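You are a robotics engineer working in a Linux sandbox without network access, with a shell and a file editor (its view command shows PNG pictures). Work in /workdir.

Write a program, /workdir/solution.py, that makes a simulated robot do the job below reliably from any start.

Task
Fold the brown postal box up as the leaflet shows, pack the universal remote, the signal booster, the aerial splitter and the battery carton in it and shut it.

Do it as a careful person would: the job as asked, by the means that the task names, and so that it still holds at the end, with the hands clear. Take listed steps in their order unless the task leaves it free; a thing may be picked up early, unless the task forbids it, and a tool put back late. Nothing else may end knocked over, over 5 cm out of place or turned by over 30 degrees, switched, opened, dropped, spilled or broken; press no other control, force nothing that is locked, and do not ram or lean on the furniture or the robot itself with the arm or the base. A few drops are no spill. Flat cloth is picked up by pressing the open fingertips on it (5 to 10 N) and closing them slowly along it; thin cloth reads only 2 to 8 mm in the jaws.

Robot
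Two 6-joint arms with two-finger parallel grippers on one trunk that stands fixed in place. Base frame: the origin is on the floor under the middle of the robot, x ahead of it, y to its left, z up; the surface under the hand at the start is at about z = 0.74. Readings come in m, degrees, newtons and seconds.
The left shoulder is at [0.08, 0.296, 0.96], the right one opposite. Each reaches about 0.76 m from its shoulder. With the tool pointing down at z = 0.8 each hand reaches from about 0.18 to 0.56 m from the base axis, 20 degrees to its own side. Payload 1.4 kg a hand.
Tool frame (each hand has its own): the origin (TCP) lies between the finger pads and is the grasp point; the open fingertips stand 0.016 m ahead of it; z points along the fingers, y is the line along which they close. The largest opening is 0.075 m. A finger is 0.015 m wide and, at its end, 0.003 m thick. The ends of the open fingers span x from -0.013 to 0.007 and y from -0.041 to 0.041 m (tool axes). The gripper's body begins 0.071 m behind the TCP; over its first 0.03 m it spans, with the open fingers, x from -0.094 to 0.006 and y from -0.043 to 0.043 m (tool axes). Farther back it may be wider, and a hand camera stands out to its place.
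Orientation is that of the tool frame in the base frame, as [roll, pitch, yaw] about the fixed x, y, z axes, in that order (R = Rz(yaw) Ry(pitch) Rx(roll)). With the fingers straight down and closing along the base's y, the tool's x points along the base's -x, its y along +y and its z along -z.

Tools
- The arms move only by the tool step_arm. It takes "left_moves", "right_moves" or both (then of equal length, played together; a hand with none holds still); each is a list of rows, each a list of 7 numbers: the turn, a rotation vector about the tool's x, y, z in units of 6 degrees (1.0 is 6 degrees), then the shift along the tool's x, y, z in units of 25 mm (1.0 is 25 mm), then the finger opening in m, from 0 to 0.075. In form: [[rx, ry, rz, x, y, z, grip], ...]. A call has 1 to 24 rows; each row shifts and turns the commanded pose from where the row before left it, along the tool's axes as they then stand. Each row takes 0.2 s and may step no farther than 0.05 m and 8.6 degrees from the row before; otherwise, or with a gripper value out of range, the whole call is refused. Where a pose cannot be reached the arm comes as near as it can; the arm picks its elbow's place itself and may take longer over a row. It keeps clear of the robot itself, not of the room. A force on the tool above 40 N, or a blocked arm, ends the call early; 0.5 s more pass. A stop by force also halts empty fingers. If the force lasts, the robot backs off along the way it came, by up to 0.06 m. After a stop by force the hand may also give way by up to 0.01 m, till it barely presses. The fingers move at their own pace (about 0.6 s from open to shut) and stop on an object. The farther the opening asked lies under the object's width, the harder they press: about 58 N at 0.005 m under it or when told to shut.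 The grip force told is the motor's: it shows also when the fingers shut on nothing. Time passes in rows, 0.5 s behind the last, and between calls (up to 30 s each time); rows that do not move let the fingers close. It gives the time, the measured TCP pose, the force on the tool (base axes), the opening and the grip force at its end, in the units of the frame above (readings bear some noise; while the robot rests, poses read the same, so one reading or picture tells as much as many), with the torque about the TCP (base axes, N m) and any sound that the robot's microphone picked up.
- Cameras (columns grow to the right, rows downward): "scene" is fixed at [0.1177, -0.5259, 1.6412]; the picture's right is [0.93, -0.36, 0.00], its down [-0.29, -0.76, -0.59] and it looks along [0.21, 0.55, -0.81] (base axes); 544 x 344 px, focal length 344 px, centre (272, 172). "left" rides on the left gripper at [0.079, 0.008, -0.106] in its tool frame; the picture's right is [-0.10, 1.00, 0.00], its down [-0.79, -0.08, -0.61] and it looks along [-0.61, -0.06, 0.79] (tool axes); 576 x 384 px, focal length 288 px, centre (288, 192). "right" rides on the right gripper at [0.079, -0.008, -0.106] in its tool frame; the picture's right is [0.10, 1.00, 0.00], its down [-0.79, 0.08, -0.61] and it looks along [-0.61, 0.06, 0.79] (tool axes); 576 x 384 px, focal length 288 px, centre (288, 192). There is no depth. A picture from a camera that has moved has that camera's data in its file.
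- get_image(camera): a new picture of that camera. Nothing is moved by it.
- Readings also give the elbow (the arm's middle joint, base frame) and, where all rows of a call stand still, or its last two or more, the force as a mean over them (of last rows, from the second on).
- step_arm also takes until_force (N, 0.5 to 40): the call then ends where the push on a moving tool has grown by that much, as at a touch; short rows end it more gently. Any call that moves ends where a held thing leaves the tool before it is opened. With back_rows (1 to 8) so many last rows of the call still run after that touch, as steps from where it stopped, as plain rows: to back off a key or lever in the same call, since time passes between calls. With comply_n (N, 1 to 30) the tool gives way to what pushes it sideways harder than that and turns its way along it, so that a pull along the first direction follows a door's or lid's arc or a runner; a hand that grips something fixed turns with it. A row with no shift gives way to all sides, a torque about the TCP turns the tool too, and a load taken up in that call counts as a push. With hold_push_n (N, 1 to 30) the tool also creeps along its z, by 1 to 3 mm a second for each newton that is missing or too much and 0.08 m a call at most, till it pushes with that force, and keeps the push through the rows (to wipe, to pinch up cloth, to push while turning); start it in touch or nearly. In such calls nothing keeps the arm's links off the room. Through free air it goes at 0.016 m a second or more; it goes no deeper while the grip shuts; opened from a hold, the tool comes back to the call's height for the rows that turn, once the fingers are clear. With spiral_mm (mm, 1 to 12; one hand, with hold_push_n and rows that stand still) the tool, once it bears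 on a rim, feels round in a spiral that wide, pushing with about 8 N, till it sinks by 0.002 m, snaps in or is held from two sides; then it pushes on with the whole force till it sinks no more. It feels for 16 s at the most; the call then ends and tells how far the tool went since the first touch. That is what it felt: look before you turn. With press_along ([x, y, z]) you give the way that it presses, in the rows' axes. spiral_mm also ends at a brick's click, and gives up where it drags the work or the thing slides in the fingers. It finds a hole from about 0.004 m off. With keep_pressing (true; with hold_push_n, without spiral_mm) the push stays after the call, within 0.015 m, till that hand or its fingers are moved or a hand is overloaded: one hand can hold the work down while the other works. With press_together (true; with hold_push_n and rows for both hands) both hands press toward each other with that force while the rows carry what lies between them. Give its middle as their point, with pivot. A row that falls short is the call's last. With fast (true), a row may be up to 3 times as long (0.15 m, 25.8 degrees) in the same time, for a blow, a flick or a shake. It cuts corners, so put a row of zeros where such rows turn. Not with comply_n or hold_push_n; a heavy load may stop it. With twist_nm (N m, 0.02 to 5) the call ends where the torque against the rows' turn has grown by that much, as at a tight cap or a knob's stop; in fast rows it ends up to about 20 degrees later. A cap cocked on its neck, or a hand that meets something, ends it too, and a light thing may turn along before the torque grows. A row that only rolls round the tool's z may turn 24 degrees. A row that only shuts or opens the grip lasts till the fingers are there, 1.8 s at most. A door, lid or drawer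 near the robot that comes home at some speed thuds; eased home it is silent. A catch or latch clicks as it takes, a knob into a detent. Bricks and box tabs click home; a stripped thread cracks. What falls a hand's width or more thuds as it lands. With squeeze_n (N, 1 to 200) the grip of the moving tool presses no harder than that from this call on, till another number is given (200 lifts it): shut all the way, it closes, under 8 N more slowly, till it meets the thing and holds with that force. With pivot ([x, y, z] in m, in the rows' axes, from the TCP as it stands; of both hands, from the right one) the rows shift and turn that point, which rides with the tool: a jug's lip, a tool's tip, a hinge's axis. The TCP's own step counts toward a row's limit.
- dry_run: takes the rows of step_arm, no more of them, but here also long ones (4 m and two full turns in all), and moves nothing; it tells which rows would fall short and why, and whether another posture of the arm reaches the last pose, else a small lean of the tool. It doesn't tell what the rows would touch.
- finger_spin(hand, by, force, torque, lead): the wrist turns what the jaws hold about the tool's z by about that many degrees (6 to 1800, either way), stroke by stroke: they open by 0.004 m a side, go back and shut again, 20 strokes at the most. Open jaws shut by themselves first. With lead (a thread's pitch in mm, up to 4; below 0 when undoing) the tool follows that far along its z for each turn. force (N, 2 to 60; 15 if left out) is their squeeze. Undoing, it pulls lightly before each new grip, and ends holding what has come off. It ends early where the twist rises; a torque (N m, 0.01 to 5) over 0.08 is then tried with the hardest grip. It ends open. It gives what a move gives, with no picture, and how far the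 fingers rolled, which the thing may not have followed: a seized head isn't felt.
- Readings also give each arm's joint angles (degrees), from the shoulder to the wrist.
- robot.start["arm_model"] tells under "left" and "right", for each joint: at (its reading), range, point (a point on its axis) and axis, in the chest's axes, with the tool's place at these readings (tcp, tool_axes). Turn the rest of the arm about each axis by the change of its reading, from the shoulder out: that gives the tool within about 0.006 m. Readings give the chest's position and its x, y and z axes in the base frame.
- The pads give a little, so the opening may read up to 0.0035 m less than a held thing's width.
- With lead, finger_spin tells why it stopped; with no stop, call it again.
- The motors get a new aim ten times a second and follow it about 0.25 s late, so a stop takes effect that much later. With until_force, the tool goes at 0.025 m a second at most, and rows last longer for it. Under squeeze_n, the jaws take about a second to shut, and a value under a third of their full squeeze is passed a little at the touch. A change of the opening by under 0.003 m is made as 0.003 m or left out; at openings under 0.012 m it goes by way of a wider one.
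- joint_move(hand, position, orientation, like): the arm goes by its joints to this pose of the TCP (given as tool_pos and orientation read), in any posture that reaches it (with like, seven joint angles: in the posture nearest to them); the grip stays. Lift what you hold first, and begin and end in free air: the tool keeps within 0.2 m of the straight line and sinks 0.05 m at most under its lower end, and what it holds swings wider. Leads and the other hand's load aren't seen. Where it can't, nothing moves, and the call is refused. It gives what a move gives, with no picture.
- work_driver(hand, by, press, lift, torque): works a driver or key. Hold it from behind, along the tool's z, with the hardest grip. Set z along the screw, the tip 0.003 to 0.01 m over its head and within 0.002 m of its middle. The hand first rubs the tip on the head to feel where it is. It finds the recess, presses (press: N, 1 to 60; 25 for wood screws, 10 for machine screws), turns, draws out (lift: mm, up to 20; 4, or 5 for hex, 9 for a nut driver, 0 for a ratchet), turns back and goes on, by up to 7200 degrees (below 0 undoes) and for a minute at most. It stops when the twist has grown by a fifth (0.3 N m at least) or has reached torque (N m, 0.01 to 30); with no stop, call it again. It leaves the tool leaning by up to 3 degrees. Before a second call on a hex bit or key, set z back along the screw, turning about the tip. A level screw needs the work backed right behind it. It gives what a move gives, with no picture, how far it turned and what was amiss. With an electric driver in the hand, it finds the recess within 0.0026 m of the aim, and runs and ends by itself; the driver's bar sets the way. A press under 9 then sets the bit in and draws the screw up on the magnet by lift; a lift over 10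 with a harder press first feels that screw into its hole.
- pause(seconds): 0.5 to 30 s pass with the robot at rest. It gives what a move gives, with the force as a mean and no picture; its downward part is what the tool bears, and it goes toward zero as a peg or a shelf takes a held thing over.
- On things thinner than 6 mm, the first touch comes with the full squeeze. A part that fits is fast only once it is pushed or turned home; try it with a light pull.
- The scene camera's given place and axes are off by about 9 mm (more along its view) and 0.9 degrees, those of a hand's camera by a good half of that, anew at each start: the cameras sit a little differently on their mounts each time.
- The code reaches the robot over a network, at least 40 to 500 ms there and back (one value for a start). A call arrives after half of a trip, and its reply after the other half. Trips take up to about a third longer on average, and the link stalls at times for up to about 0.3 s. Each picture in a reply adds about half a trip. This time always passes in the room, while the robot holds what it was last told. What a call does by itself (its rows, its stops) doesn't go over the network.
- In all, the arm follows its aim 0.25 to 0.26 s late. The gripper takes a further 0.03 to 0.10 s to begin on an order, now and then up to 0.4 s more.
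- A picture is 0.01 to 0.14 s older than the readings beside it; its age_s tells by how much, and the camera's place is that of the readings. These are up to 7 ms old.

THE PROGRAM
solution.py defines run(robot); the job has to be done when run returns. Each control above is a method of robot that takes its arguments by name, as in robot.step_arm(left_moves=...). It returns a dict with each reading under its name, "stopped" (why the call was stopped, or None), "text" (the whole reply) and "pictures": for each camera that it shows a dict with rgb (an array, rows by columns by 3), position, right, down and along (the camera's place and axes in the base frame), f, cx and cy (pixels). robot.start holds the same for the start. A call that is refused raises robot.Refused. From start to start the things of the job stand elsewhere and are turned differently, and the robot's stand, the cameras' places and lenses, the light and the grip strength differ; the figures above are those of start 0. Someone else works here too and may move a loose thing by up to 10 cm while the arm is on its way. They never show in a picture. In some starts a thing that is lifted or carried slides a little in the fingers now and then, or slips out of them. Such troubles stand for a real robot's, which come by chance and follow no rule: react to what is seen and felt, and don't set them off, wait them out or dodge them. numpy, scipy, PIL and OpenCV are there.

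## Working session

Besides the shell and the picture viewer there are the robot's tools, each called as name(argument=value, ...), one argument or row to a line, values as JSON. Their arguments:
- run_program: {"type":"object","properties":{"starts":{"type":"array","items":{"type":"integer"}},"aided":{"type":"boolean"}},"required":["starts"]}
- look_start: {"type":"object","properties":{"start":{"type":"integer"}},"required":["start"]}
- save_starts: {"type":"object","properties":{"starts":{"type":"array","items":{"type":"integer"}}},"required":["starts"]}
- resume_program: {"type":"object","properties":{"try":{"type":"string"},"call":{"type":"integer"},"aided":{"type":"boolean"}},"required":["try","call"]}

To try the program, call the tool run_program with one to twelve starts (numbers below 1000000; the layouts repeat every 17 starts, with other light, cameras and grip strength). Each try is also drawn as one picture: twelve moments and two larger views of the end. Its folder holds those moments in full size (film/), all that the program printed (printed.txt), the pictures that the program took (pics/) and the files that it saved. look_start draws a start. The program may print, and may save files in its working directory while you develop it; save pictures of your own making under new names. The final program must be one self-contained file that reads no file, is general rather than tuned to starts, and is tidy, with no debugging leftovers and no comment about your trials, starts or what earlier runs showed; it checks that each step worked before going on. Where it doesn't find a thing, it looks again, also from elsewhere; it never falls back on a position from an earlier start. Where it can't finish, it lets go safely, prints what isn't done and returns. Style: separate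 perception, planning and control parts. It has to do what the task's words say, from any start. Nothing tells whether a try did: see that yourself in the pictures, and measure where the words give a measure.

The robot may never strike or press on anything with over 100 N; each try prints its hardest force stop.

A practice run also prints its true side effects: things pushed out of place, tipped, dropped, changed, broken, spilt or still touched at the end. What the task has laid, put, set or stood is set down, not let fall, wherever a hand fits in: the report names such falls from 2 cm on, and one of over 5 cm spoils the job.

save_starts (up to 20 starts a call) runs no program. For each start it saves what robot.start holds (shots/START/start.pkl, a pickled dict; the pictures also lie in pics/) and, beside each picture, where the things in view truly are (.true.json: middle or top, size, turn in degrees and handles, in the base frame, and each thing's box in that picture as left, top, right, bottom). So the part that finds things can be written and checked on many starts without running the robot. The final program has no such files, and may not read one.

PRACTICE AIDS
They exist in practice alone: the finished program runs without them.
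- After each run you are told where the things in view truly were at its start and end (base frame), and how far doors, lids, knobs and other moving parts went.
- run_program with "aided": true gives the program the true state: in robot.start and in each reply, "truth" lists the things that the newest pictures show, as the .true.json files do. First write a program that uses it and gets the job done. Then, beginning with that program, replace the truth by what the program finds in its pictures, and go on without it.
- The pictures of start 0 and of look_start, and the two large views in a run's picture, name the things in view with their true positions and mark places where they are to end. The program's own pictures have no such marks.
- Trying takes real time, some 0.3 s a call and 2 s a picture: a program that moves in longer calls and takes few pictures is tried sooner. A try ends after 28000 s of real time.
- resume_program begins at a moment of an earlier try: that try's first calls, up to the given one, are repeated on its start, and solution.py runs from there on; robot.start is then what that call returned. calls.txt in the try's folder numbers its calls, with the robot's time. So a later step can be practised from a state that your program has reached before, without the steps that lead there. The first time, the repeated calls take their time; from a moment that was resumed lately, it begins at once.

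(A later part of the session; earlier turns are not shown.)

```bash
cd /workdir && cat src/control.py src/planning.py
```

```text
from perception import *

# ======================================================================================================================
# Control
# ======================================================================================================================


class Trouble(Exception):
    """A step has not worked out."""


class Aim:
    """A wanted tool pose in the base frame, with the opening and the force that a point of the tool is to exert."""

    def __init__(self, T, grip=None, force=(0, 0, 0), point=TIP):
        self.T, self.grip, self.force, self.point = T, grip, np.array(force, float), point


class Arm:
    """One arm's readings, its calibration, and the pose that it was last told."""

    def __init__(self, name, start):
        self.name = name
        self.update(start)
        self.commanded, self.grip = self.read, OPEN
        self.given_mount = self.mount = inv(self.read) @ Shot(name, start['pictures'][name]).camera
        self.offsets, self.gains, self.hidden = np.zeros(6), np.ones(3), None
        self.shift, self.twist = vec(), np.eye(3)

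    def update(self, reading):
        own = {key[len(self.name) + 1:]: value for key, value in reading.items() if key.startswith(self.name)}
        self.read = pose(own['tool_pos'], Rotation.from_euler('xyz', own['orientation'], degrees=True).as_matrix())
        self.joints = inverse(self.name, self.read)
        if self.joints is None:
            self.joints = np.delete(own['joint angles'], 2)
        self.opening, self.force = own['opening'], np.array(own.get('mean force', own['wrist_force']))

    def modelled(self, joints):
        return forward(self.name, joints + self.offsets + sag(self.name, joints))

    def pose(self):
        """Where the tool truly is: by the calibration, and by what the last look has added to it."""
        T = self.modelled(self.joints)
        return pose(T[:3, 3] + self.shift, self.twist @ T[:3, :3])

    def command(self, aim):
        """The pose to command so that the soft joints put the tool at the aim and exert its force there."""
        T = pose(aim.T[:3, 3] - self.shift, self.twist.T @ aim.T[:3, :3])
        q = inverse(self.name, T)
        if q is None:
            raise Trouble(f'the {self.name} arm cannot reach {T[:3, 3].round(2)}')
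        torque = jacobian(self.name, q).T @ np.r_[aim.force, np.cross(T[:3, :3] @ aim.point, aim.force)]
        return forward(self.name, q - self.offsets - sag(self.name, q) + np.degrees(torque / JOINT_STIFFNESS))

    def track(self, aims, step, by_joints):
        """The rows' poses and openings that lead through the aims."""
        rows, last, grip = [], self.commanded, self.grip
        for aim in aims if isinstance(aims, list) else [aims]:
            T, before, grip = self.command(aim), grip, grip if aim.grip is None else aim.grip
            a, b = inverse(self.name, last), inverse(self.name, T)
            if b is None:
                raise Trouble(f'the {self.name} arm cannot reach {T[:3, 3].round(2)}')
            for count in range(1, 200):
                shares = np.arange(count + 1) / count
                way = [forward(self.name, a + t * (b - a)) if by_joints and a is not None else blend(last, T, t)
                       for t in shares]
                if all(distance <= step and angle <= 8 for distance, angle in map(gap, way, way[1:])):
                    break
            rows += [(P, before + t * (grip - before) if grip else 0) for P, t in zip(way[1:], shares[1:])]
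            last = T
        return rows

    def row(self, T, grip):
        """The step_arm row toward a pose."""
        distance, angle = gap(self.commanded, T)
        T = blend(self.commanded, T, 1 / max(1, distance / 0.049, angle / 8.5))
        D = inv(self.commanded) @ T
        self.commanded, self.grip = T, float(np.clip(grip, 0, OPEN))
        return [*(log_rot(D[:3, :3]) / 6).tolist(), *(D[:3, 3] / 0.025).tolist(), self.grip]


class Rig:
    """The robot: moves both arms and takes pictures."""

    def __init__(self, robot):
        self.robot = robot
        self.arms = {name: Arm(name, robot.start) for name in SIDE}
        self.clicks, self.carrying = 0, None

    def other(self, arm):
        return self.arms['left' if arm.name == 'right' else 'right']

    def note(self, reading):
        self.clicks += reading['text'].count('click')
        for arm in self.arms.values():
            arm.update(reading)
        return reading

    def play(self, tracks, **options):
        """Plays {arm: [(pose, opening), ...]}, a row for each. Returns whether a held thing left the fingers."""
        count = max(len(track) for track in tracks.values())
        tracks = {arm: track + track[-1:] * (count - len(track)) for arm, track in tracks.items()}
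        done, slipped = 0, False
        while done < count:
            rows = {arm.name + '_moves': [arm.row(*row) for row in track[done:done + 24]] for arm, track in tracks.items()}
            reading = self.note(self.robot.step_arm(**rows, **options))
            stopped = reading['stopped'] or ('a pose is out of reach' if 'out of reach' in reading['text'] else None)
            if not stopped:
                done += 24
                continue
            for arm in self.arms.values():      # a stop leaves both arms where they are, so both are led on again
                tracks.setdefault(arm, [(arm.commanded, arm.grip)] * count)
                arm.commanded = arm.read
            if 'held thing' not in stopped:
                raise Trouble(stopped)
            if self.carrying:
                raise Trouble(f'the {self.carrying} slipped out of the fingers')
            row = re.search(r'row (\d+)', stopped)
            done = min(done + max(1, int(row.group(1)) - 1 if row else 1), count - 1)

    def move(self, plans, step=0.03, rest=0, by_joints=False, **options):
        """Leads each arm through its aims, at most `step` a row, and stays for `rest` rows."""
        tracks = {arm: arm.track(aims, step, by_joints) for arm, aims in plans.items()}
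        self.play({arm: rows + rows[-1:] * rest for arm, rows in tracks.items()}, **options)

    def travel(self, plans, rest=0):
        """A longer move through free air."""
        for arm in plans:
            arm.shift, arm.twist = vec(), np.eye(3)
        self.move(plans, step=0.045, rest=rest, by_joints=True)

    def rise(self, *arms, height=0.11):
        poses = {arm: arm.pose() for arm in arms}
        self.move({arm: Aim(shifted(T, vec(z=max(0, TABLE + height - T[2, 3])))) for arm, T in poses.items()})

    def wait(self, seconds):
        self.note(self.robot.pause(seconds=seconds))

    def shoot(self, arm):
        shot = Shot(arm.name, self.robot.get_image(camera=arm.name)['pictures'][arm.name], arm.given_mount)
        if shot.joints is None:
            shot.joints = arm.joints
        arm.joints = shot.joints
        return self.located(shot)

    def located(self, shot):
        """The shot with its camera's pose and colours by the calibration."""
        arm = self.arms[shot.name]
        shot.camera, shot.gains = arm.modelled(shot.joints) @ arm.mount, arm.gains
        return shot


class Workplace(Rig):
    """The robot with what it knows of the table, the box and the things."""

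    def __init__(self, robot):
        super().__init__(robot)
        self.box = self.front_hand = self.lid_hand = self.far_place = self.near_place = None
        self.edge = self.table = self.leaflet = None
        self.folds, self.doubts = dict(FLAT), dict(FLAT)
        self.places, self.packed = {}, []

    def expect(self, angles, doubt):
        self.folds.update(angles)
        self.doubts.update(dict.fromkeys(angles, doubt))

    def aim(self, place, R, point=TIP, grip=None, force=(0, 0, 0)):
        """Puts a point of the tool at a place of the box frame (mm), with the tool's axes R in that frame."""
        handed = np.array([1, np.linalg.det(self.box).round(), 1])
        return Aim(self.box @ pose(np.asarray(place) * MM - R @ point, R * handed), grip, self.box[:3, :3] @ force,
                   point * handed)

    def look(self, arm, guesses=({},), slide=(0.003, 1.0)):
        """Brings the box's place, its folds and the arm's pose up to date by a picture from that hand."""
        shot, reaches = self.shoot(arm), (36, 28, 20, 10, 5, 3) if slide[0] > 0.005 else (20, 10, 5, 3)
        fit = max((OutlineFit(shot, shot.camera, self.box, {**self.folds, **guess}, self.doubts, slide, (0.0015, 0.4),
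                              reaches) for guess in guesses), key=lambda fit: fit.merit)
        self.fit = fit
        if fit.against > max(15, 0.6 * fit.support):
            raise Trouble('the box is not where, or not as, it was last seen')
        if fit.support >= 12:
            seen, modelled = fit.camera @ inv(arm.mount), shot.camera @ inv(arm.mount)
            arm.shift, arm.twist = seen[:3, 3] - modelled[:3, 3], seen[:3, :3] @ modelled[:3, :3].T
            self.box, self.folds = fit.box, fit.folds
            self.doubts = {name: doubt and max(doubt, 1.5) for name, doubt in fit.doubts.items()}
        return shot
from control import *

# ======================================================================================================================
# Planning
# ======================================================================================================================

# ---- How the fingers meet the card -----------------------------------------------------------------------------------

def tool(x, toward=None, tilt=0.0):
    """Fingers down with the tool's x along x, then tilted so that they point that much toward a level direction."""
    R = np.c_[x, np.cross(-EZ, x), -EZ]
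    return R if toward is None else rot(np.cross(-EZ, unit(toward)), tilt) @ R


def gaze(x, y, z, facing=0.0, tilt=0.0, lean=0.0):
    """A tool pose whose camera looks toward a heading."""
    ahead = rot(EZ, facing)[:, 0]
    return pose([x, y, z], rot(ahead, lean) @ tool(-ahead, ahead, tilt))


def pad(R, facing, opening=OPEN):
    """The end of the finger whose pad faces that way, in the tool frame."""
    return vec(0, -np.sign(R[:, 1] @ facing) * opening / 2, TIP[2])


def finger_surface():
    """Points on the pad and the back of the finger on the +y side, with the jaws shut."""
    points = []
    for up in np.arange(0, 62, 2.0):
        thickness = np.interp(up, [0, 16, 36, 61], [3, 5, 11, 25])
        for x in np.linspace(-6 - up, 6.5, 7 + int(up / 2)):
            points += [(x, 0, 16 - up), (x, np.interp(x, [-6 - up, -6], [3, thickness]), 16 - up)]
    return np.array(points) * MM


FINGER = finger_surface()


def against(name, folds, spot, R, point):
    """Where a finger's end is when the finger touches a panel's outer face near a spot, and the face's inward normal."""
    T = panel_poses(folds)[name]
    finger = np.vstack([FINGER * [1, side, 1] - TIP for side in ([np.sign(point[1])] if point[1] else [1, -1])])
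    surface = finger @ (T[:3, :3].T @ R).T + vec(*spot) * MM
    depth = surface[within(PANELS[name][3], surface[:, :2]), 2].max()
    return apply(T, vec(*spot) * MM - depth * EZ) / MM, T[:3, 2]


# ---- Room on the table -----------------------------------------------------------------------------------------------

class Solid:
    """A box-shaped region, given by its frame and its lowest and highest corner in that frame."""

    def __init__(self, frame, low, high):
        self.frame, self.low, self.high = frame, np.array(low, float), np.array(high, float)

    def points(self, spacing=0.012):
        axes = [np.linspace(a, b, 2 + int((b - a) / spacing)) for a, b in zip(self.low, self.high)]
        grid = np.stack(np.meshgrid(*axes), -1).reshape(-1, 3)
        return apply(self.frame, grid[((grid == self.low) | (grid == self.high)).any(1)])

    def distance(self, points):
        local = apply(inv(self.frame), points)
        return np.linalg.norm(np.maximum(0, np.maximum(self.low - local, local - self.high)), axis=-1).min()


def clearance(solids, points):
    return min((solid.distance(points) for solid in solids), default=1.0)


def thing_solid(name, place):
    size = THINGS[name].size
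    return Solid(place, size * [-0.5, -0.5, 0], size * [0.5, 0.5, 1])


def card_solids(box, folds):
    return [Solid(box @ T, [*PANELS[name][3].min(0), 0], [*PANELS[name][3].max(0), CARD * MM])
            for name, T in panel_poses(folds).items()]


def leaflet_solids(foot):
    """The leaflet, which leans back from its foot, and the room behind it."""
    if foot is None:
        return []
    along = vec(*(foot[1] - foot[0]))
    frame = pose([*foot[0], TABLE], rot(EZ, heading(along) - 90) @ rot(EY, 30))
    return [Solid(frame, (0, -0.015, 0), (0.25, np.linalg.norm(along) + 0.015, 0.34))]


def work_zone(box):
    """Where the card lies and the hands come low while the box is folded."""
    return [Solid(box, vec(-x, low) * MM, vec(x, high, 30) * MM)
            for x, low, high in ((155, -140, 280), (100, -190, 326), (30, -235, 345))]


def swept_zone(frames):
    """Where the card passes as it slides through these frames, and the work zone at the last one."""
    way = [blend(a, b, t) for a, b in zip(frames, frames[1:]) for t in np.linspace(0, 1, 7)[1:]]
    return [solid for frame in way for solid in card_solids(frame, FLAT)] + work_zone(frames[-1])


HAND_BODY = np.vstack([Solid(np.eye(4), vec(*low) * MM, vec(*high) * MM).points(0.02) for low, high in (
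    ((-94, -60, -101), (6, 60, -71)), ((-80, -35, -200), (-9, 35, -101)), ((0, -25, -145), (98, 25, -100)))])
TRUNK = [Solid(np.eye(4), (-0.1, -0.47, 0.78), (0.168, 0.47, 0.862)), Solid(np.eye(4), (-0.1, -0.37, 0.86), (0.13, 0.37, 1.05))]


def hand_points(T, opening):
    finger = FINGER[::9] + vec(y=opening / 2)
    return apply(T, np.vstack([HAND_BODY, finger, finger * [1, -1, 1]]))


def obstacles(w, but=None):
    things = [thing_solid(name, place) for name, place in w.places.items() if name != but]
    return things + card_solids(w.box, w.folds) + leaflet_solids(w.leaflet) + TRUNK


def in_the_way(w, zone):
    """The things that the zone comes near to, and nearer than the card is now."""
    points = {name: thing_solid(name, place).points() for name, place in w.places.items() if name not in w.packed}
    return [name for name in points
            if clearance(zone, points[name]) < np.clip(clearance(card_solids(w.box, w.folds), points[name]), 0.004, 0.016)]


def work_places(w):
    """Two places for the box: one where the far side is within reach, and one for all the rest."""
    s = -np.sign(w.box[1, 1])

    def cost(frame, overhang, best):
        corners = np.vstack([solid.points(0.04) for solid in work_zone(frame)])
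        return (200 * max(0, w.edge + overhang - frame[0, 3]) + 20 * np.linalg.norm(frame[:2, 3] * [1, s] - best)
                + 400 * max(0, 0.015 - clearance(leaflet_solids(w.leaflet), corners)) + len(in_the_way(w, work_zone(frame))))

    far = [box_frame(x, s * y, -90 * s) for y in (0.05, 0.07, 0.09, 0.11) for x in np.arange(0.32, 0.332 + y / 2, 0.01)]
    near = [box_frame(x, s * y, -90 * s) for y in (0, 0.015, 0.03, 0.045) for x in np.arange(0.385, 0.42, 0.01)]
    return min(far, key=lambda frame: cost(frame, 0.05, (0.34, 0.06))), min(near, key=lambda frame: cost(frame, 0.1, (0.395, 0.025)))


# ---- Grasps ----------------------------------------------------------------------------------------------------------

TILTS = (15, 10, 20, 5, 25, 0, 30, 35, -10, -20, -28)


class Grasp:
    """A way to take a thing: the arm, which way round, how far askew and tilted, and how wide the jaws stand."""

    def __init__(self, arm, turn, askew, tilt, opening):
        self.arm, self.turn, self.askew, self.tilt, self.opening = arm, turn, askew, tilt, opening

    def at(self, place, back=0.0):
        x = place[:3, :3] @ rot(EZ, self.turn + self.askew)[:, 0]
        R = tool(x, -x, self.tilt)
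        return pose(place[:3, 3] + vec(z=0.004 + back) - R @ TIP, R)


def slot(w, name, turn, aside=0.0):
    """The thing's place in the box, turned so that the tool's x points toward the robot there."""
    x, y = THINGS[name].slot
    return pose(apply(w.box, vec(x + aside, y, CARD) * MM), rot(EZ, heading(w.box[:, 0]) - turn))


def packing_tilts(w, name):
    """The tilts at which the hand fits between the walls and stays clear of the robot."""
    place = slot(w, name, 0, THINGS[name].nudge)
    return [tilt for tilt in TILTS
            if 5 <= tilt <= 25 and clearance(TRUNK, hand_points(Grasp(None, 0, 0, tilt, 0).at(place), 0)) > 0.006]


def plan_grasp(w, name, tilts=TILTS):
    """The least awkward grasp that is within reach and clear of all else, or None."""
    solids, best = obstacles(w, name), (np.inf, None)
    place, width = w.places[name], THINGS[name].size[1]
    for arm, turn, askew, tilt, opening in product(w.arms.values(), (0, 180), (0, -10, 10, -20, 20), tilts, (OPEN, width + 0.014)):
        cost = abs(askew) + abs(tilt - 15) / 3 + 10 * (opening < OPEN) + 30 * abs(place[1, 3] - shoulder(arm.name)[1])
        if cost >= best[0] or askew and opening < OPEN:
            continue
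        grasp = Grasp(arm, turn, askew, tilt, opening)
        margin = min(joint_margin(arm.name, grasp.at(place, back)) for back in (0, 0.07))
        if margin > 6 and all(clearance(solids, hand_points(grasp.at(place, up), opening)) > 0.006 for up in (0, 0.02)):
            best = min(best, (cost + max(0, 20 - margin), grasp), key=lambda option: option[0])
    return best[1]


def parking_place(w, name, grasp, zone):
    """The nearest free place on the table from which the same hand can pack the thing, or None."""
    s, here = SIDE[grasp.arm.name], w.places[name][:2, 3]
    others = [thing_solid(other, place) for other, place in w.places.items() if other != name]
    spots = sorted(product(np.arange(0.31, 0.55, 0.02), s * np.arange(0.24, 0.63, 0.02)), key=lambda p: np.linalg.norm(p - here))
    for x, y in spots:
        place = lying(x, y, 180 - grasp.turn)
        points = thing_solid(name, place).points(0.02)
        poses = [Grasp(None, grasp.turn, 0, tilt, 0).at(place) for tilt in (15, grasp.tilt)]
        cells = np.round((points[:, :2] - MAP_ORIGIN) / CELL).astype(int)
        if (w.table[cells[:, 0], cells[:, 1]].all() and clearance(zone, points) > 0.032
                and clearance(others + leaflet_solids(w.leaflet), points) > 0.045
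                and all(joint_margin(grasp.arm.name, T) > 12 and clearance(TRUNK, hand_points(T, 0)) > 0.006 for T in poses)):
            return place
    return None


def drawn_in(arm, T, radius=0.40):
    """The pose, moved toward the shoulder if it is farther out than where the hand can sweep clear of the leaflet."""
    out = (T[:3, 3] - shoulder(arm.name)) * [1, 1, 0]
    return shifted(T, -unit(out) * max(0, np.linalg.norm(out) - radius))


def viewpoint(arm, place, height=0.13):
    """A pose from which the hand's camera has a good view of a place on the table."""
    out = (place[:3, 3] - shoulder(arm.name)) * [1, 1, 0]
    distance = np.linalg.norm(out)
    spot = shoulder(arm.name) + unit(out) * np.clip(distance - 0.03, 0.22, 0.48)
    return gaze(max(spot[0], 0.27), spot[1], TABLE + height, heading(out), np.interp(distance, [0.2, 0.5, 0.75], [0, 12, 38]))


def plan_fetch(w, arm, name):
    """The poses by which a shut finger draws a thing that is too far off for a grasp toward the shoulder, or None."""
    place, solids = w.places[name], obstacles(w, name)
    out = unit((place[:3, 3] - shoulder(arm.name)) * [1, 1, 0])
    far_edge = (THINGS[name].size[:2] / 2 / np.maximum(np.abs(out @ place[:3, :2]), 1e-6)).min()
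    for beyond, height, push in ((far_edge + 0.022, 0.006, 0), (0, THINGS[name].size[2], 7)):
        for tilt, way in product(range(20, 60, 5), (1, -1)):
            R = tool(way * SIDE[arm.name] * np.cross(EZ, out), out, tilt)
            T = pose(place[:3, 3] + out * beyond + vec(z=height) - R @ TIP, R)
            if (min(joint_margin(arm.name, shifted(T, by)) for by in (vec(), vec(z=0.04), -0.14 * out)) > 4
                    and clearance(solids, hand_points(T, 0)) > 0.008):
                return T, out, push
    return None
```

```bash
cd /workdir && cat src/surveying.py src/handling.py src/job.py
```

```text
from planning import *

# ======================================================================================================================
# Steps: looking the table over
# ======================================================================================================================

# Views are given for the left hand, as x, y, z, facing, tilt and lean; the close ones from the middle of the blank.
WIDE_VIEWS = ((0.27, 0.36, 1.0, 30, -7, 0), (0.28, 0.27, 1.0, -50, -7, 0))
FAR_VIEWS = ((0.30, 0.31, 0.93, 5, 20, 0),)
SPARE_VIEWS = ((0.30, 0.30, 0.92, -30, 22, 0), (0.26, 0.42, 0.92, 60, 5, 0), (0.38, 0.36, 0.98, 10, 5, 0))
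CLOSE_VIEWS = ((-0.06, 0.10, 0.12, -75, 10, 0), (-0.08, 0.13, 0.10, 0, 0, -35), (-0.08, 0.03, 0.20, -15, 0, 0),
               (-0.11, 0.0, 0.08, 0, -8, 0), (-0.04, -0.03, 0.10, -10, 15, -30), (-0.04, -0.03, 0.09, 55, 15, 0),
               (-0.07, 0.05, 0.10, 0, 5, 20))
STAND_BY = (0.29, 0.35, 0.94, 0, 0, 0)


def view(arm, x, y, z, facing, tilt, lean):
    s = SIDE[arm.name]
    return gaze(x, s * y, z, s * facing, tilt, s * lean)


def reach(w, arm, aim, rest=0):
    """Travels to an aim, going straight in and out where the hand is far from the shoulder."""
    way = [drawn_in(arm, T) for T in (arm.pose(), aim.T) if gap(T, drawn_in(arm, T))[0] > 0.02]
    if gap(arm.pose(), aim.T)[0] < 0.15:
        way = []
    w.travel({arm: [Aim(shifted(T, vec(z=max(0, TABLE + 0.11 - T[2, 3]))), aim.grip) for T in way] + [aim]}, rest)


def stand_by(w, *arms):
    """Takes the hands up and to their own sides."""
    for arm in arms:
        if gap(arm.pose(), view(arm, *STAND_BY))[0] > 0.02:
            w.rise(arm)
            reach(w, arm, Aim(view(arm, *STAND_BY)))


def look_around(w, views):
    shots = []
    for row in views:
        w.travel({arm: Aim(view(arm, *row), OPEN) for arm in w.arms.values()}, rest=3)
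        shots += [w.shoot(arm) for arm in w.arms.values()]
    return shots


def balance(w, shots):
    for arm in w.arms.values():
        arm.gains = white_balance([shot for shot in shots if shot.name == arm.name])
    for shot in shots:
        w.located(shot)


def note_things(w, shots, names):
    """Notes where these things are seen best. Returns those that are not seen."""
    missing = []
    for name in names:
        sightings = [find_thing(shot, name, w.arms[shot.name].hidden) for shot in shots]
        best = max(filter(None, sightings), key=lambda sighting: sighting.quality, default=None)
        if best and best.quality > 1.5:
            w.places[name] = best.place
        else:
            w.places.pop(name, None)
            missing.append(name)
    return missing


def search(w, names, shots=()):
    """Finds the things in the pictures at hand, or in new ones from more and more places."""
    for views in (WIDE_VIEWS + FAR_VIEWS, SPARE_VIEWS):
        names = note_things(w, shots, names)
        if not names:
            return
        stand_by(w, *w.arms.values())
        shots = look_around(w, views)
    names = note_things(w, shots, names)
    if names:
        raise Trouble('cannot find the ' + ' and the '.join(names))


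def survey(w):
    """Finds the blank, calibrates both arms on it and finds everything else."""
    arms = list(w.arms.values())
    shots = look_around(w, FAR_VIEWS + WIDE_VIEWS)
    balance(w, shots)
    scene = Shot('scene', w.robot.get_image(camera='scene')['pictures']['scene'])
    scene.gains = white_balance([scene])
    box, score = find_box(shots + [scene], FLAT, range(0, 360, 4))
    if score < 0.6:
        raise Trouble('cannot find the flat box')
    x, y, _ = apply(box, vec(y=0.07))
    for arm in arms:
        stand_by(w, *arms)
        for dx, dy, dz, *angles in CLOSE_VIEWS:
            T = view(arm, np.clip(x + dx, 0.28, 0.345), np.clip(y * SIDE[arm.name] + dy, -0.03, 0.3), TABLE + dz, *angles)
            if joint_margin(arm.name, T) > 3:
                w.travel({arm: Aim(T)}, rest=3)
                shots.append(w.shoot(arm))
    stand_by(w, *arms)

    for arm in arms:
        arm.offsets, arm.mount = np.zeros(6), arm.given_mount
    balance(w, shots)
    w.box, calibrations, agreeing = calibrate(shots, box)
    if agreeing < 6:
        raise Trouble('the pictures of the flat box do not agree')
    for arm in arms:
        arm.offsets, arm.mount = calibrations[arm.name]
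        arm.hidden = find_gripper([shot for shot in shots if shot.name == arm.name])
    w.front_hand, w.lid_hand = sorted(arms, key=lambda arm: SIDE[arm.name] * w.box[1, 1])
    shots = [w.located(shot) for shot in shots]
    w.edge, w.table = find_table(shots)
    if w.edge is None:
        raise Trouble("cannot find the table's edge")
    w.leaflet = find_leaflet(shots, w.edge)
    search(w, THINGS, shots)
    w.far_place, w.near_place = work_places(w)


def find_box_again(w, guesses=({},)):
    """Finds the box and its folds after it may have been moved or a step has gone wrong."""
    shots = look_around(w, WIDE_VIEWS)
    w.box, _ = find_box(shots, w.folds, heading(w.box[:, 1]) + np.arange(-48, 49, 3))
    for arm, y, slide in ((w.lid_hand, 150, (0.02, 4.0)), (w.front_hand, -20, (0.006, 1.5))):
        x, y, _ = apply(w.box, vec(y=y) * MM)
        w.travel({arm: Aim(view(arm, np.clip(x - 0.06, 0.28, 0.38), max(y * SIDE[arm.name], 0), TABLE + 0.2, -15, 0, 0))}, rest=3)
        w.look(arm, guesses, slide)
        stand_by(w, arm)
from surveying import *

# ======================================================================================================================
# Steps: moving and packing the things
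# ======================================================================================================================

CARRY = 0.068


def nearest_arm(w, place):
    return w.arms['left' if place[1, 3] > 0 else 'right']


def sight(w, arm, name, level=TABLE):
    """A sighting of a thing from where the hand is, turned the way round in which it was last known, or None."""
    seen = find_thing(w.shoot(arm), name, arm.hidden, level)
    if seen is None or seen.quality < 1.5:
        return None
    if seen.place[:, 0] @ w.places[name][:, 0] < 0:
        seen.place = seen.place @ pose(vec(), rot(EZ, 180))
    return seen


def locate(w, name):
    """Looks at a thing from close by, searching for it if it is not where it was."""
    for _ in range(2):
        if name not in w.places:
            search(w, [name])
        arm = nearest_arm(w, w.places[name])
        stand_by(w, w.other(arm))
        w.rise(arm)
        reach(w, arm, Aim(viewpoint(arm, w.places[name]), OPEN), rest=3)
        seen = sight(w, arm, name)
        if seen:
            w.places[name] = seen.place
            return
        del w.places[name]
    raise Trouble(f'cannot see the {name} from close by')


def let_go(w, arm, opening):
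    """Opens the jaws under the gentle squeeze, and only then lifts that limit."""
    w.carrying = None
    w.play({arm: [(arm.commanded, opening)] * 4})
    w.play({arm: [(arm.commanded, opening)]}, squeeze_n=200)


def pick_up(w, name, grasp):
    """Returns whether the thing was where it had been seen and is now held."""
    arm, thing, place = grasp.arm, THINGS[name], w.places[name]
    stand_by(w, w.other(arm))
    reach(w, arm, Aim(grasp.at(place, 0.09), OPEN))
    w.move({arm: Aim(grasp.at(place, 0.045))}, rest=3)
    seen = sight(w, arm, name)
    if seen is None or gap(seen.place, place)[0] > 0.015 or gap(seen.place, place)[1] > 12:
        return False
    if seen.share > 0.7 and seen.overlap > 0.85:
        place = seen.place
    w.move({arm: [Aim(grasp.at(place, 0.03), grasp.opening), Aim(grasp.at(place))]}, step=0.01, rest=2)
    w.move({arm: Aim(grasp.at(place), 0)}, rest=3, squeeze_n=thing.squeeze)
    if not -0.006 < arm.opening - thing.size[1] < 0.004:
        let_go(w, arm, grasp.opening)
        return False
    w.carrying = name
    w.move({arm: Aim(grasp.at(place, 0.015))}, step=0.01)
    grasp.askew = 0
    return True


def carry(w, arm, goal, height):
    """Carries the held thing at a height to above a tool pose, straight in and out where that is far off."""
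    start = arm.pose()
    way = [start, drawn_in(arm, start), drawn_in(arm, goal), goal] if gap(start, goal)[0] > 0.15 else [start, goal]
    w.move({arm: [Aim(shifted(T, vec(z=goal[2, 3] + height - T[2, 3]))) for T in way]}, step=0.035, rest=2)
    if arm.opening < THINGS[w.carrying].size[1] - 0.007:
        raise Trouble(f'the {w.carrying} slipped out of the fingers')


def fetch(w, name):
    """Draws a thing that is beyond any grasp nearer with a shut finger."""
    arm = nearest_arm(w, w.places[name])
    plan = plan_fetch(w, arm, name)
    if plan is None:
        raise Trouble(f'the {name} is out of reach')
    T, out, push = plan
    reach(w, arm, Aim(shifted(T, vec(z=0.045)), 0))
    w.move({arm: [Aim(T), Aim(T, force=-push * EZ)]}, step=0.008, rest=2)
    w.move({arm: [Aim(shifted(T, -d * out), force=-push * (EZ + 0.4 * out)) for d in np.arange(0.01, 0.145, 0.01)]}, rest=1)
    w.move({arm: [Aim(shifted(T, vec(z=z) - d * out)) for d, z in ((0.14, 0), (0.135, 0.02), (0.135, 0.1))]})
    w.places[name] = shifted(w.places[name], -0.11 * out)


def set_aside(w, name, zone):
    """Moves a thing to a free place outside the zone, from which it can be packed."""
    for _ in range(5):
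        locate(w, name)
        grasp = plan_grasp(w, name)
        if grasp is None:
            fetch(w, name)
            continue
        arm, goal = grasp.arm, parking_place(w, name, grasp, zone)
        if goal is None:
            raise Trouble(f'there is no room to put the {name} aside')
        if pick_up(w, name, grasp):
            carry(w, arm, grasp.at(goal), 0.035 if w.folds == FLAT else CARRY)
            w.move({arm: Aim(grasp.at(goal, -0.001))}, step=0.01, rest=2)
            let_go(w, arm, THINGS[name].size[1] + 0.016)
            w.places[name] = goal
            w.move({arm: Aim(grasp.at(goal, CARRY))})
            return
    raise Trouble(f'cannot take hold of the {name}')


def put_in_box(w, name, grasp):
    arm, thing = grasp.arm, THINGS[name]

    def at(aside, height):
        return grasp.at(slot(w, name, grasp.turn, aside), height)

    carry(w, arm, at(thing.nudge, 0), CARRY)
    w.look(arm)
    w.move({arm: [Aim(at(thing.nudge, height)) for height in (CARRY, 0.004)] + [Aim(at(0, 0.002)), Aim(at(0, -0.001))]},
           step=0.01, rest=2)
    let_go(w, arm, thing.size[1] + 0.005)
    w.places[name] = slot(w, name, grasp.turn)
    w.packed.append(name)
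    w.move({arm: [Aim(at(0, 0.03)), Aim(at(0, 0.06))]}, step=0.012)
    w.move({arm: Aim(at(0, 0.1), OPEN)}, rest=2)
    seen = sight(w, arm, name, TABLE + CARD * MM)
    if seen:
        w.places[name] = seen.place


def pack(w, name):
    for _ in range(5):
        locate(w, name)
        grasp = plan_grasp(w, name, packing_tilts(w, name))
        if grasp is None and plan_grasp(w, name) is None:
            fetch(w, name)
        elif grasp is None:
            set_aside(w, name, work_zone(w.box))
        elif pick_up(w, name, grasp):
            put_in_box(w, name, grasp)
            return
    raise Trouble(f'cannot take hold of the {name}')
from folding import *

# ======================================================================================================================
# The job
# ======================================================================================================================


def settle(w, *places):
    """Clears the way through these places and slides the box to the first of them."""
    zone = swept_zone([w.box, *places])
    for name in in_the_way(w, zone):
        set_aside(w, name, zone)
        stand_by(w, *w.arms.values())
    bring_box(w, places[0])


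def far_side(w):
    settle(w, w.far_place, w.near_place)
    raise_side(w, -1)


def at_near_place(step, *arguments):
    def run_there(w):
        settle(w, w.near_place)
        step(w, *arguments)
    return run_there


STEPS = [('looking the table over', survey),
         ('raising the far side', far_side),
         ('raising the near side', at_near_place(raise_side, 1)),
         ('folding the ears in', at_near_place(fold_ears)),
         ('squaring the sides', at_near_place(square_sides)),
         ('folding and locking the front wall', at_near_place(fold_front)),
         ("folding the lid's near wing", at_near_place(fold_wing, 1)),
         ("folding the lid's far wing", at_near_place(fold_wing, -1)),
         ("folding the lid's flap", at_near_place(fold_flap)),
         *((f'packing the {name}', lambda w, name=name: pack(w, name)) for name in THINGS),
         ('shutting the lid', at_near_place(shut_lid))]
```

```bash
cd /workdir && cat src/folding.py
```

```text
from handling import *

# ======================================================================================================================
# Steps: folding the box
# ======================================================================================================================


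class Hold:
    """A shut hand that presses the box down at a spot while the other one works."""

    def __init__(self, w, arm, spot, tilt=32, push=20):
        self.w, self.arm, self.spot, self.push = w, arm, spot, push
        self.R = tool(EX, EY if arm is w.front_hand else -EY, tilt)

    def at(self, height, push=0.0):
        return self.w.aim(self.spot + vec(z=height), self.R, grip=0, force=vec(z=-push))

    def __enter__(self):
        self.w.travel({self.arm: self.at(75)})
        self.w.move({self.arm: self.at(12)})
        self.w.move({self.arm: [self.at(3), self.at(3, self.push)]}, step=0.006)
        return self

    def __exit__(self, trouble, *_):
        if trouble is None:
            self.w.move({self.arm: [self.at(3), self.at(12)]}, step=0.01)
            self.w.move({self.arm: self.at(90)})


def slide_box(w, goal, push=10):
    """Slides the box over the table under one fingertip of each hand."""
    spots = {w.front_hand: (vec(22, -32, 3), tool(EX, EY, 25)), w.lid_hand: (vec(20, 190, 3), tool(EX, -EY, 20))}

    def aims(frame, height=0, force=0.0, ahead=None):
        result = {}
        for arm, (spot, R) in spots.items():
            place = apply(frame, (spot + vec(z=height)) * MM)
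            drag = 0 if ahead is None else 0.6 * unit(apply(ahead, spot * MM) - place + 1e-9)
            result[arm] = w.aim(apply(inv(w.box), place) / MM, w.box[:3, :3].T @ goal[:3, :3] @ R, grip=0)
            result[arm].force = force * (drag - EZ)
        return result

    def through(*stages):
        return {arm: [stage[arm] for stage in stages] for arm in spots}

    w.rise(*spots)
    w.travel(aims(w.box, 75), rest=2)
    w.look(w.lid_hand)
    start, (distance, angle) = w.box, gap(w.box, goal)
    shares = np.linspace(0, 1, int(max(distance / 0.012, angle / 3)) + 2)[1:]
    w.move(aims(start, 9))
    w.move(through(aims(start), aims(start, force=push)), step=0.006)
    w.move(through(*[aims(blend(start, goal, t), 0, push, blend(start, goal, t + 0.01)) for t in shares]), step=0.015, rest=2)
    w.move(through(aims(goal, force=push), aims(goal), aims(goal, 9)), step=0.01)
    w.move(aims(goal, 140), rest=2)
    w.box = goal
    w.look(w.lid_hand, slide=(0.01, 2.5))


def bring_box(w, goal):
    """Slides the box to a place; the soft arms leave it short, so each further try aims beyond by what was missing."""
    target = goal
    for slid in range(5):
        distance, angle = gap(w.box, goal)
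        if distance < (0.01 if slid else 0.016) and angle < (3.5 if slid else 5):
            return
        if slid and distance < 0.03:
            target = target @ blend(np.eye(4), inv(w.box) @ goal, 0.8)
        slide_box(w, target)
    raise Trouble('the box does not slide to its place')


def lift_edge(w, arm, edge, inward, along, top=24, push=29):
    """Gives a flat panel a first bend: one finger pins the card down while the other pinches its edge and rolls it up."""
    def at(roll, opening, grip, force, z=3, inset=72):
        R = tool(along, -inward, roll)
        return w.aim(edge + inward * inset + vec(z=z), R, pad(R, -inward, (opening + 3) * MM), grip * MM, vec(z=-force))

    w.travel({arm: at(-3, 75, 75, 0, 75, 74)})
    for z in (16, 10):
        w.move({arm: at(-3, 75, 75, 0, z, 74)}, rest=2)
        w.look(arm)
    w.move({arm: [at(-3, 75, 75, 0, inset=74), at(-4, 75, 75, push, inset=74)]}, step=0.004)
    rows = [(-3.4, 73, 72), (-2.8, 71, 69), (-2.2, 70, 66), (-1.6, 70, 63), (-1, 70, 60), (0, 70, 57), (2, 70, 0), (5, 69, 0)]
    rows += [(roll, 69 - roll ** 2 / 150, 0) for roll in np.linspace(5, top, int(top / 4.5))[1:]]
    w.move({arm: [at(*row, push) for row in rows]}, squeeze_n=15)
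    caught = arm.opening > 0.057
    w.move({arm: [at(top, 70, 75, push / 2, 3, 70), at(top, 75, 75, 0, 3, 70), at(top - 5, 75, 75, 0, 12, 68),
                  at(0, 75, 75, 0, 30, 66)]}, rest=1, squeeze_n=200)
    return caught


class Panel:
    """A side, a wing or the flap: a panel that is raised by a finger's pad and bent well past its angle."""

    def __init__(self, w, name, arm, hinge, inward, depth, along):
        self.w, self.name, self.arm, self.hinge, self.inward, self.depth, self.along = w, name, arm, hinge, inward, depth, along
        self.R = tool(along, inward, 8) if name == 'flap' else tool(along, 8 * inward - 15 * along, 17)
        self.point = pad(self.R, inward)

    def start(self):
        """The first bend, unless the panel has it already."""
        w, edge = self.w, self.hinge - self.inward * self.depth - self.along * (0 if self.name == 'flap' else 7)
        for attempt in range(4):
            if w.folds[self.name] > 5:
                return
            caught = lift_edge(w, self.arm, edge, self.inward, self.along, push=29 + attempt)
            w.expect({self.name: 10 if caught else 0}, 3)
            w.look(self.arm)
        raise Trouble(f'the edge of the {self.name} does not come up')

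    def beside(self, angle, overlap, back=0.0, push=0.0):
        """The pad on the panel's edge, its end reaching `overlap` below it."""
        c, s = cos_sin(angle)
        place = self.hinge - self.inward * (self.depth * c + 1.5 * s + back) + vec(z=1.5 + max(self.depth * s - overlap, 0.5))
        return self.w.aim(place, self.R, self.point, OPEN, self.inward * push)

    def on(self, angle, push=0.0, back=0.0):
        """The finger on the panel's outer face."""
        spot = (self.hinge - self.inward * (self.depth - 11))[:2]
        place, normal = against(self.name, {**self.w.folds, self.name: angle}, spot, self.R, self.point)
        return self.w.aim(place - back * normal, self.R, self.point, OPEN, normal * push)

    def ready(self):
        if self.w.folds[self.name] < 45:
            self.w.move({self.arm: self.beside(self.w.folds[self.name], -15, 9)})

    def bend(self, angle, push, rest):
        """Raises the panel, bends it to that angle for `rest` rows and lets it spring back."""
        w, arm, start = self.w, self.arm, self.w.folds[self.name]
        if start < 70:
            w.move({arm: [self.beside(start, -15, 9), self.beside(start, 0, 9)]}, rest=2)
            w.look(arm)
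            start = w.folds[self.name]
            overlap = min(14, self.depth * cos_sin(start)[1] - 1)
            way = [self.beside(start, overlap, 6), self.beside(start, overlap, 0, 4)]
            way += [self.beside(a, np.interp(a, [start, start + 40], [overlap, 14]), 0, 4) for a in np.arange(start + 7, 80, 9)]
        else:
            w.move({arm: self.beside(start - 10, -20, 10)})
            way = [self.beside(start - 10, 14, 10)]
        way += [self.on(a, np.interp(a, [90, 135, max(angle, 136)], [4, 6, push])) for a in np.linspace(90, angle, 8)]
        w.move({arm: way}, step=0.012, rest=rest)
        w.move({arm: [self.on(a, 0, 3) for a in np.arange(angle - 10, 85, -15)] + [self.on(78, 0, 8)]}, step=0.015)

    def measure(self, expected):
        """The panel's angle, from where its top edge stands out against the table."""
        w = self.w
        w.move({self.arm: [self.beside(78, -45, 8),
                           w.aim(self.hinge + self.inward * 45 + self.along * 10 + vec(z=100), tool(self.along))]}, rest=2)
        w.expect({self.name: expected}, 8)
        w.look(self.arm, [{self.name: angle} for angle in (expected, 60, 30, 8)], slide=(0.002, 0.7))
        return w.folds[self.name]


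def raise_side(w, s):
    side = Panel(w, named('side', s), w.front_hand, vec(s * 101.5, -25), vec(-s), 49.3, -EY)
    w.travel({w.lid_hand: w.aim(vec(20, 150, 110), tool(EX, -EY, 32), grip=0)})
    side.start()
    side.ready()
    with Hold(w, w.lid_hand, vec(10, 55)):
        for angle, push, rest in ((156, 20, 14), (160, 25, 20), (163, 28, 24)):
            side.bend(angle, push, rest)
            w.expect({named('front ear', s): -28, named('back ear', s): -28}, 8)
            if side.measure(87) > 82:
                return
    raise Trouble(f'the {side.name} does not stay up')


def fold_ear(w, arm, s, end, top=160):
    """Sweeps an ear round into the box with the outer finger's pad."""
    name = named('front ear' if end < 0 else 'back ear', s)

    def at(angle, up=0.0, push=0.0, opening=None):
        R = rot(EY, s * np.interp(angle, [50, 150], [5, -14])) @ tool(end * EY, -end * EY, 38)
        opening = opening or np.interp(angle, [-30, 10, 70, 110], [0.065, 0.04, 0.03, 0.014])
        point = pad(R, vec(-s), opening)
        place, normal = against(name, {**w.folds, name: angle}, (s * 116, end * 122), R, point)
        return w.aim(place + vec(z=up), R, point, opening, normal * push)

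    w.travel({arm: at(-55, 60)}, rest=2)
    w.look(arm)
    angles = np.r_[np.arange(-40, 100, 14), np.linspace(100, top, 6)]
    w.move({arm: [at(-55)] + [at(a, push=np.interp(a, [-40, 0, 160], [0, 1.5, 3])) for a in angles]}, step=0.015, rest=3)
    w.move({arm: [at(top - back, up, 0, 0.014) for back, up in ((15, 5), (35, 12), (55, 25), (65, 70))]}, step=0.02, rest=2)
    w.expect({name: 86}, 3)
    w.expect({named('side', s): w.folds[named('side', s)] - 4}, 5)
    w.look(arm, [{name: 86}, {name: 10}, {name: -28}])
    if w.folds[name] < 60:
        raise Trouble(f'the {name} has not gone in')


def square_side(w, arm, s):
    """Nudges a side, which the ears have drawn outward, upright again."""
    R = tool(EY, -EY, 30)

    def at(x, z, push=0.0):
        return w.aim(vec(s * x, 25, z), R, pad(R, vec(-s), 0.04), 0.04, vec(-s * push))

    w.move({arm: [at(122, 85), at(122, 33)]})
    w.move({arm: [at(108, 33), at(101, 33, 3)]}, step=0.008, rest=3)
    w.move({arm: [at(118, 33), at(118, 85)]})
    w.expect({named('side', s): 88}, 4)


def fold_ears(w):
    for end, worker, holder, spot in ((-1, w.front_hand, w.lid_hand, vec(20, 60)), (1, w.lid_hand, w.front_hand, vec(22, -32))):
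        todo = [s for s in (-1, 1) if w.folds[named('front ear' if end < 0 else 'back ear', s)] < 60]
        if todo:
            w.travel({worker: w.aim(vec(0, end * 170, 120), tool(end * EY, -end * EY, 20))})
            with Hold(w, holder, spot):
                for s in todo:
                    fold_ear(w, worker, s, end)
                w.rise(worker)


def square_sides(w):
    arm = w.lid_hand
    view = w.aim(vec(0, 90, 170), tool(EY), grip=OPEN)
    w.travel({arm: view})
    with Hold(w, w.front_hand, vec(22, -30)):
        todo = (1, -1)
        for _ in range(3):
            for s in todo:
                square_side(w, arm, s)
            w.travel({arm: view}, rest=2)
            w.look(arm)
            todo = [s for s in (1, -1) if w.folds[named('side', s)] < 84]
            if not todo:
                return
    raise Trouble('the sides lean outward')


def at_front(w, y, z, tilt, opening, force=(0, 0, 0), grip=None):
    """The front hand with the end of its inner finger at y, z."""
    R = tool(EX, EY, tilt)
    return w.aim(vec(12, y, z), R, pad(R, -EY, opening * MM), opening * MM if grip is None else grip, force)


def roll_front(w, arm):
    """Scoops the front wall up and rolls its upper part over the ears."""
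    def rising(angle):
        c, s = cos_sin(angle)
        return at_front(w, -81.7 - 80 * c - 5 * s, 1.5 + 80 * s - 5 * c, np.interp(angle, [30, 90], [SCOOP, 15]), 0, vec(0, s, c) * 2.5)

    def rolling(angle, opening):
        (c, s), off = cos_sin(angle), np.interp(angle, [0, 90], [5, 1.5])
        return at_front(w, -79 + 32 * s - off * c, 53 + 32 * c + off * s, 10, opening,
                        vec(0, c, -s) * np.interp(angle, [0, 40], [3, 5]))

    w.move({arm: [at_front(w, -205, 30, SCOOP, 0), at_front(w, -200, 8, SCOOP, 0)]}, rest=2)
    w.look(arm)
    w.move({arm: [at_front(w, y, 2, SCOOP, 0) for y in (-195, -175)] + [rising(a) for a in range(10, 91, 10)]}, step=0.015, rest=1)
    w.move({arm: [rolling(*row) for row in ((15, 0), (30, 20), (45, 35), (60, 45), (75, 50), (85, 52))]}, step=0.01, rest=1)


SCOOP = 35


def lock_front(w, arm):
    """Folds the inner wall down, clamps the double wall and presses its tabs into their slots."""
    def at(*row, **more):
        return at_front(w, *row, **more)

    w.move({arm: [at(-46, 50, 6, 41, (0, 0, -5)), at(-46, 40, 3, 39, (0, 0, -5))]}, step=0.004, rest=1)
    if arm.force[2] > 25:
        raise Trouble('the inner wall is caught on an ear')
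    w.move({arm: [at(-46, 25, 0, 38, (0, 0, -4)), at(-47, 10, 0, 36, (0, 0, -2))]}, step=0.005, rest=2)
    w.move({arm: [at(-55, 10, 0, 28), at(-61, 10, 0, 22)]}, step=0.003, rest=2)
    w.clicks = 0
    w.move({arm: at(-73.4, 11, 0, 9.8, grip=0)}, step=0.003, rest=5)
    for z, squeeze in ((10, 20), (8, 12), (7, 7)):
        w.move({arm: at(-73.4, z, 0, 9.8, grip=0)}, step=0.002, rest=6, squeeze_n=squeeze)
    w.move({arm: [at(-73.4, 11, 0, 9.8), at(-68, 12, 0, 22), at(-68, 62, 0, 22)]}, rest=1, squeeze_n=200)
    w.move({arm: [at(-76, 62, 0, 0), at(-76, 54, 0, 0), at(-76, 52, 0, 0, (0, 0, -12))]}, step=0.005, rest=2)
    w.move({arm: at(-76, 52, 0, 0, (0, 0, -28))}, step=0.004, rest=3)
    w.move({arm: [at(-76, 54, 0, 0), at(-76, 100, 0, 0)]})


def fold_front(w):
    arm = w.front_hand
    w.travel({w.lid_hand: w.aim(vec(20, 150, 110), tool(EX, -EY, 32), grip=0)})
    for attempt in range(5):
        if w.folds['inner'] + w.folds['rim'] > 6:
            break
        if attempt == 4:
            raise Trouble('the edge of the front wall does not come up')
        caught = lift_edge(w, arm, vec(18, -185.3), EY, EX, top=33, push=29 + attempt)
        w.expect({'inner': 12 if caught else 0, 'rim': 3 if caught else 0}, 3)
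        w.look(arm)
    with Hold(w, w.lid_hand, vec(20, 15)):
        roll_front(w, arm)
        w.expect({'front': 90, 'rim': 90, 'inner': 90}, 2)
        lock_front(w, arm)
        w.expect({'side+': 90, 'side-': 90, 'front ear+': 90, 'front ear-': 90}, 2)
    if w.clicks < 2:
        raise Trouble('the tabs of the front wall have not clicked')


def fold_lid_panel(w, panel, attempts, expected, least):
    w.travel({w.front_hand: w.aim(vec(15, 60, 130), tool(EX, EY, 32), grip=0)})
    panel.start()
    panel.ready()
    with Hold(w, w.front_hand, vec(15, 150)):
        for attempt in attempts:
            panel.bend(*attempt)
            if panel.measure(expected) > least:
                return
    raise Trouble(f'the {panel.name} does not stay up')


def fold_wing(w, s):
    wing = Panel(w, named('wing', s), w.lid_hand, vec(s * 96.8, 238), vec(-s), 41.6, EY)
    fold_lid_panel(w, wing, ((165, 11, 10), (168, 14, 18), (172, 18, 24)), 95, 91)


def fold_flap(w):
    """The flap is left short of square: it then presses on the front wall from inside and keeps the lid shut."""
    flap = Panel(w, 'flap', w.lid_hand, vec(15, 283.5), -EY, 41.5, EX)
    fold_lid_panel(w, flap, ((128, 6, 6), (134, 6, 8), (142, 7, 10)), 68, 60)


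# ======================================================================================================================
# Steps: shutting the lid
# ======================================================================================================================

def swing_lid(w, arm):
    """Swings the lid up by a wing and back, which leaves it far enough off the table for a finger to get under it."""
    def at(angle, grip, up=0):
        back = np.interp(angle, [0, 20, 50, 90], [0, 13, 32, 54])
        wing = panel_poses({**w.folds, 'back': back, 'lid': angle - back})['wing+']
        return w.aim(apply(wing, vec(116, 228, 1.5) * MM) / MM + vec(z=up), tool(EY, -EY, 34 - angle), grip=grip)

    w.travel({arm: at(0, 0.04, 50)}, rest=2)
    w.look(arm)
    w.move({arm: [at(0, 0.04), at(0, 0)]}, rest=4)
    w.move({arm: [at(a, 0) for a in np.linspace(6, 52, 8)]}, step=0.025, rest=3)
    w.move({arm: [at(a, 0) for a in np.linspace(52, 20, 5)] + [at(20, 0.04)]}, step=0.025, rest=3)
    w.move({arm: at(20, 0.04, 60)}, rest=1)
    w.expect({'back': 13, 'lid': 7}, 4)
    w.expect({'wing+': w.folds['wing+'] - 3}, 4)


def sweep_lid(w, arm):
    """Gets under the lid and sweeps it over: the back wall comes upright and the lid hangs over the box."""
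    R = tool(EX, -EY, 45)

    def under(back, lid, spot):
        place, normal = against('lid', {**w.folds, 'back': back, 'lid': lid}, (0, spot), R, TIP)
        return w.aim(place, R, grip=0, force=normal)

    w.travel({arm: w.aim(vec(0, 305, 110), R, grip=0)})
    rows = [(13, 7, 262), (22, 13, 262), (32, 18, 262), (43, 24, 260), (56, 28, 255), (68, 28, 235), (78, 30, 215),
            (85, 37, 212), (88, 47, 212), (88, 58, 212)]
    w.move({arm: [w.aim(vec(0, 300, 8), R), w.aim(vec(0, 275, 6), R)] + [under(*row) for row in rows]}, step=0.025, rest=1)
    w.expect({'back': 89}, 2)
    w.expect({'lid': 55}, 5)


def astride(w, lid, flap, lever=28, push=(0, 0), up=0.0):
    """One finger's end on the lid and the other's on the flap, for these fold angles."""
    poses = panel_poses({**w.folds, 'back': 88.5, 'lid': lid, 'flap': flap})
    upper, lower = (apply(poses[name], vec(0, y) * MM) / MM + vec(z=up) for name, y in (('lid', 263.5), ('flap', 283.5 + lever)))
    span = upper - lower
    return w.aim(upper - span / 2, tool(EX, EY, heading(span[1:])), grip=np.linalg.norm(span) * MM, force=(0, push[0], -push[1]))


def shut_lid(w):
    front, back = w.front_hand, w.lid_hand
    stand_by(w, back)
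    rim = Hold(w, front, vec(0, -79.5, 49), tilt=42, push=14)
    w.travel({front: rim.at(50)}, rest=2)
    w.look(front)
    rim.__enter__()
    swing_lid(w, back)
    sweep_lid(w, back)

    upright = tool(EX, EY, 25)
    w.move({front: [rim.at(3), w.aim(rim.spot + vec(0, -15, 12), rim.R), w.aim(vec(0, -125, 100), upright),
                    w.aim(vec(0, -110, 165), upright, grip=0.05)]}, step=0.025, rest=2)
    w.look(front)
    w.move({front: [astride(w, 55, 60, 38, up=25)] + [astride(w, lid, 60, 33, (0, 1)) for lid in (56, 61, 66)]}, step=0.01, rest=2)
    w.expect({'lid': 66}, 4)

    def behind(y, z, push=0.0):
        return w.aim(vec(0, y, z), tool(EX, -EY, 22), force=vec(z=-push))

    w.move({back: [Aim(shifted(back.pose(), w.box[:3, :3] @ vec(0, 0.08, 0.02))), behind(135, 70), behind(116, 22)]}, rest=2)
    w.look(back)
    w.move({back: [behind(95, 7), behind(80, 5), behind(80, 0), behind(80, 0, 20)]}, step=0.008, rest=1)

    w.move({front: [astride(w, 66, flap, 28, (push, 1)) for flap, push in ((68, 0), (78, 1), (88, 2.5), (98, 4), (108, 5), (120, 6))]},
           step=0.006, rest=3)
    w.move({front: [astride(w, *row) for row in ((70, 120, 28, (6, 1.5)), (74, 118, 27, (6, 1.5)), (78, 116, 25, (6, 2)),
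                                                 (80.5, 112, 21, (6, 3)), (83, 106, 16, (6, 4)))]}, step=0.008, rest=2)
    w.move({front: [astride(w, *row) for row in ((83.5, 75, 18, (2, 4)), (84, 45, 26, (0, 4)), (85, 20, 36, (0, 4)))]},
           step=0.008, rest=2)
    w.move({front: [astride(w, lid, 20, 38, (0, 4)) for lid in (88, 92)]}, step=0.006, rest=4)
    w.move({front: [astride(w, 92, 20, 38, up=up) for up in (5, 30, 90)]}, step=0.015)
    w.move({back: [behind(80, 0), behind(100, 12), behind(150, 110)]}, step=0.02)
    w.expect({'back': 88, 'lid': 92, 'flap': 88}, 3)
```

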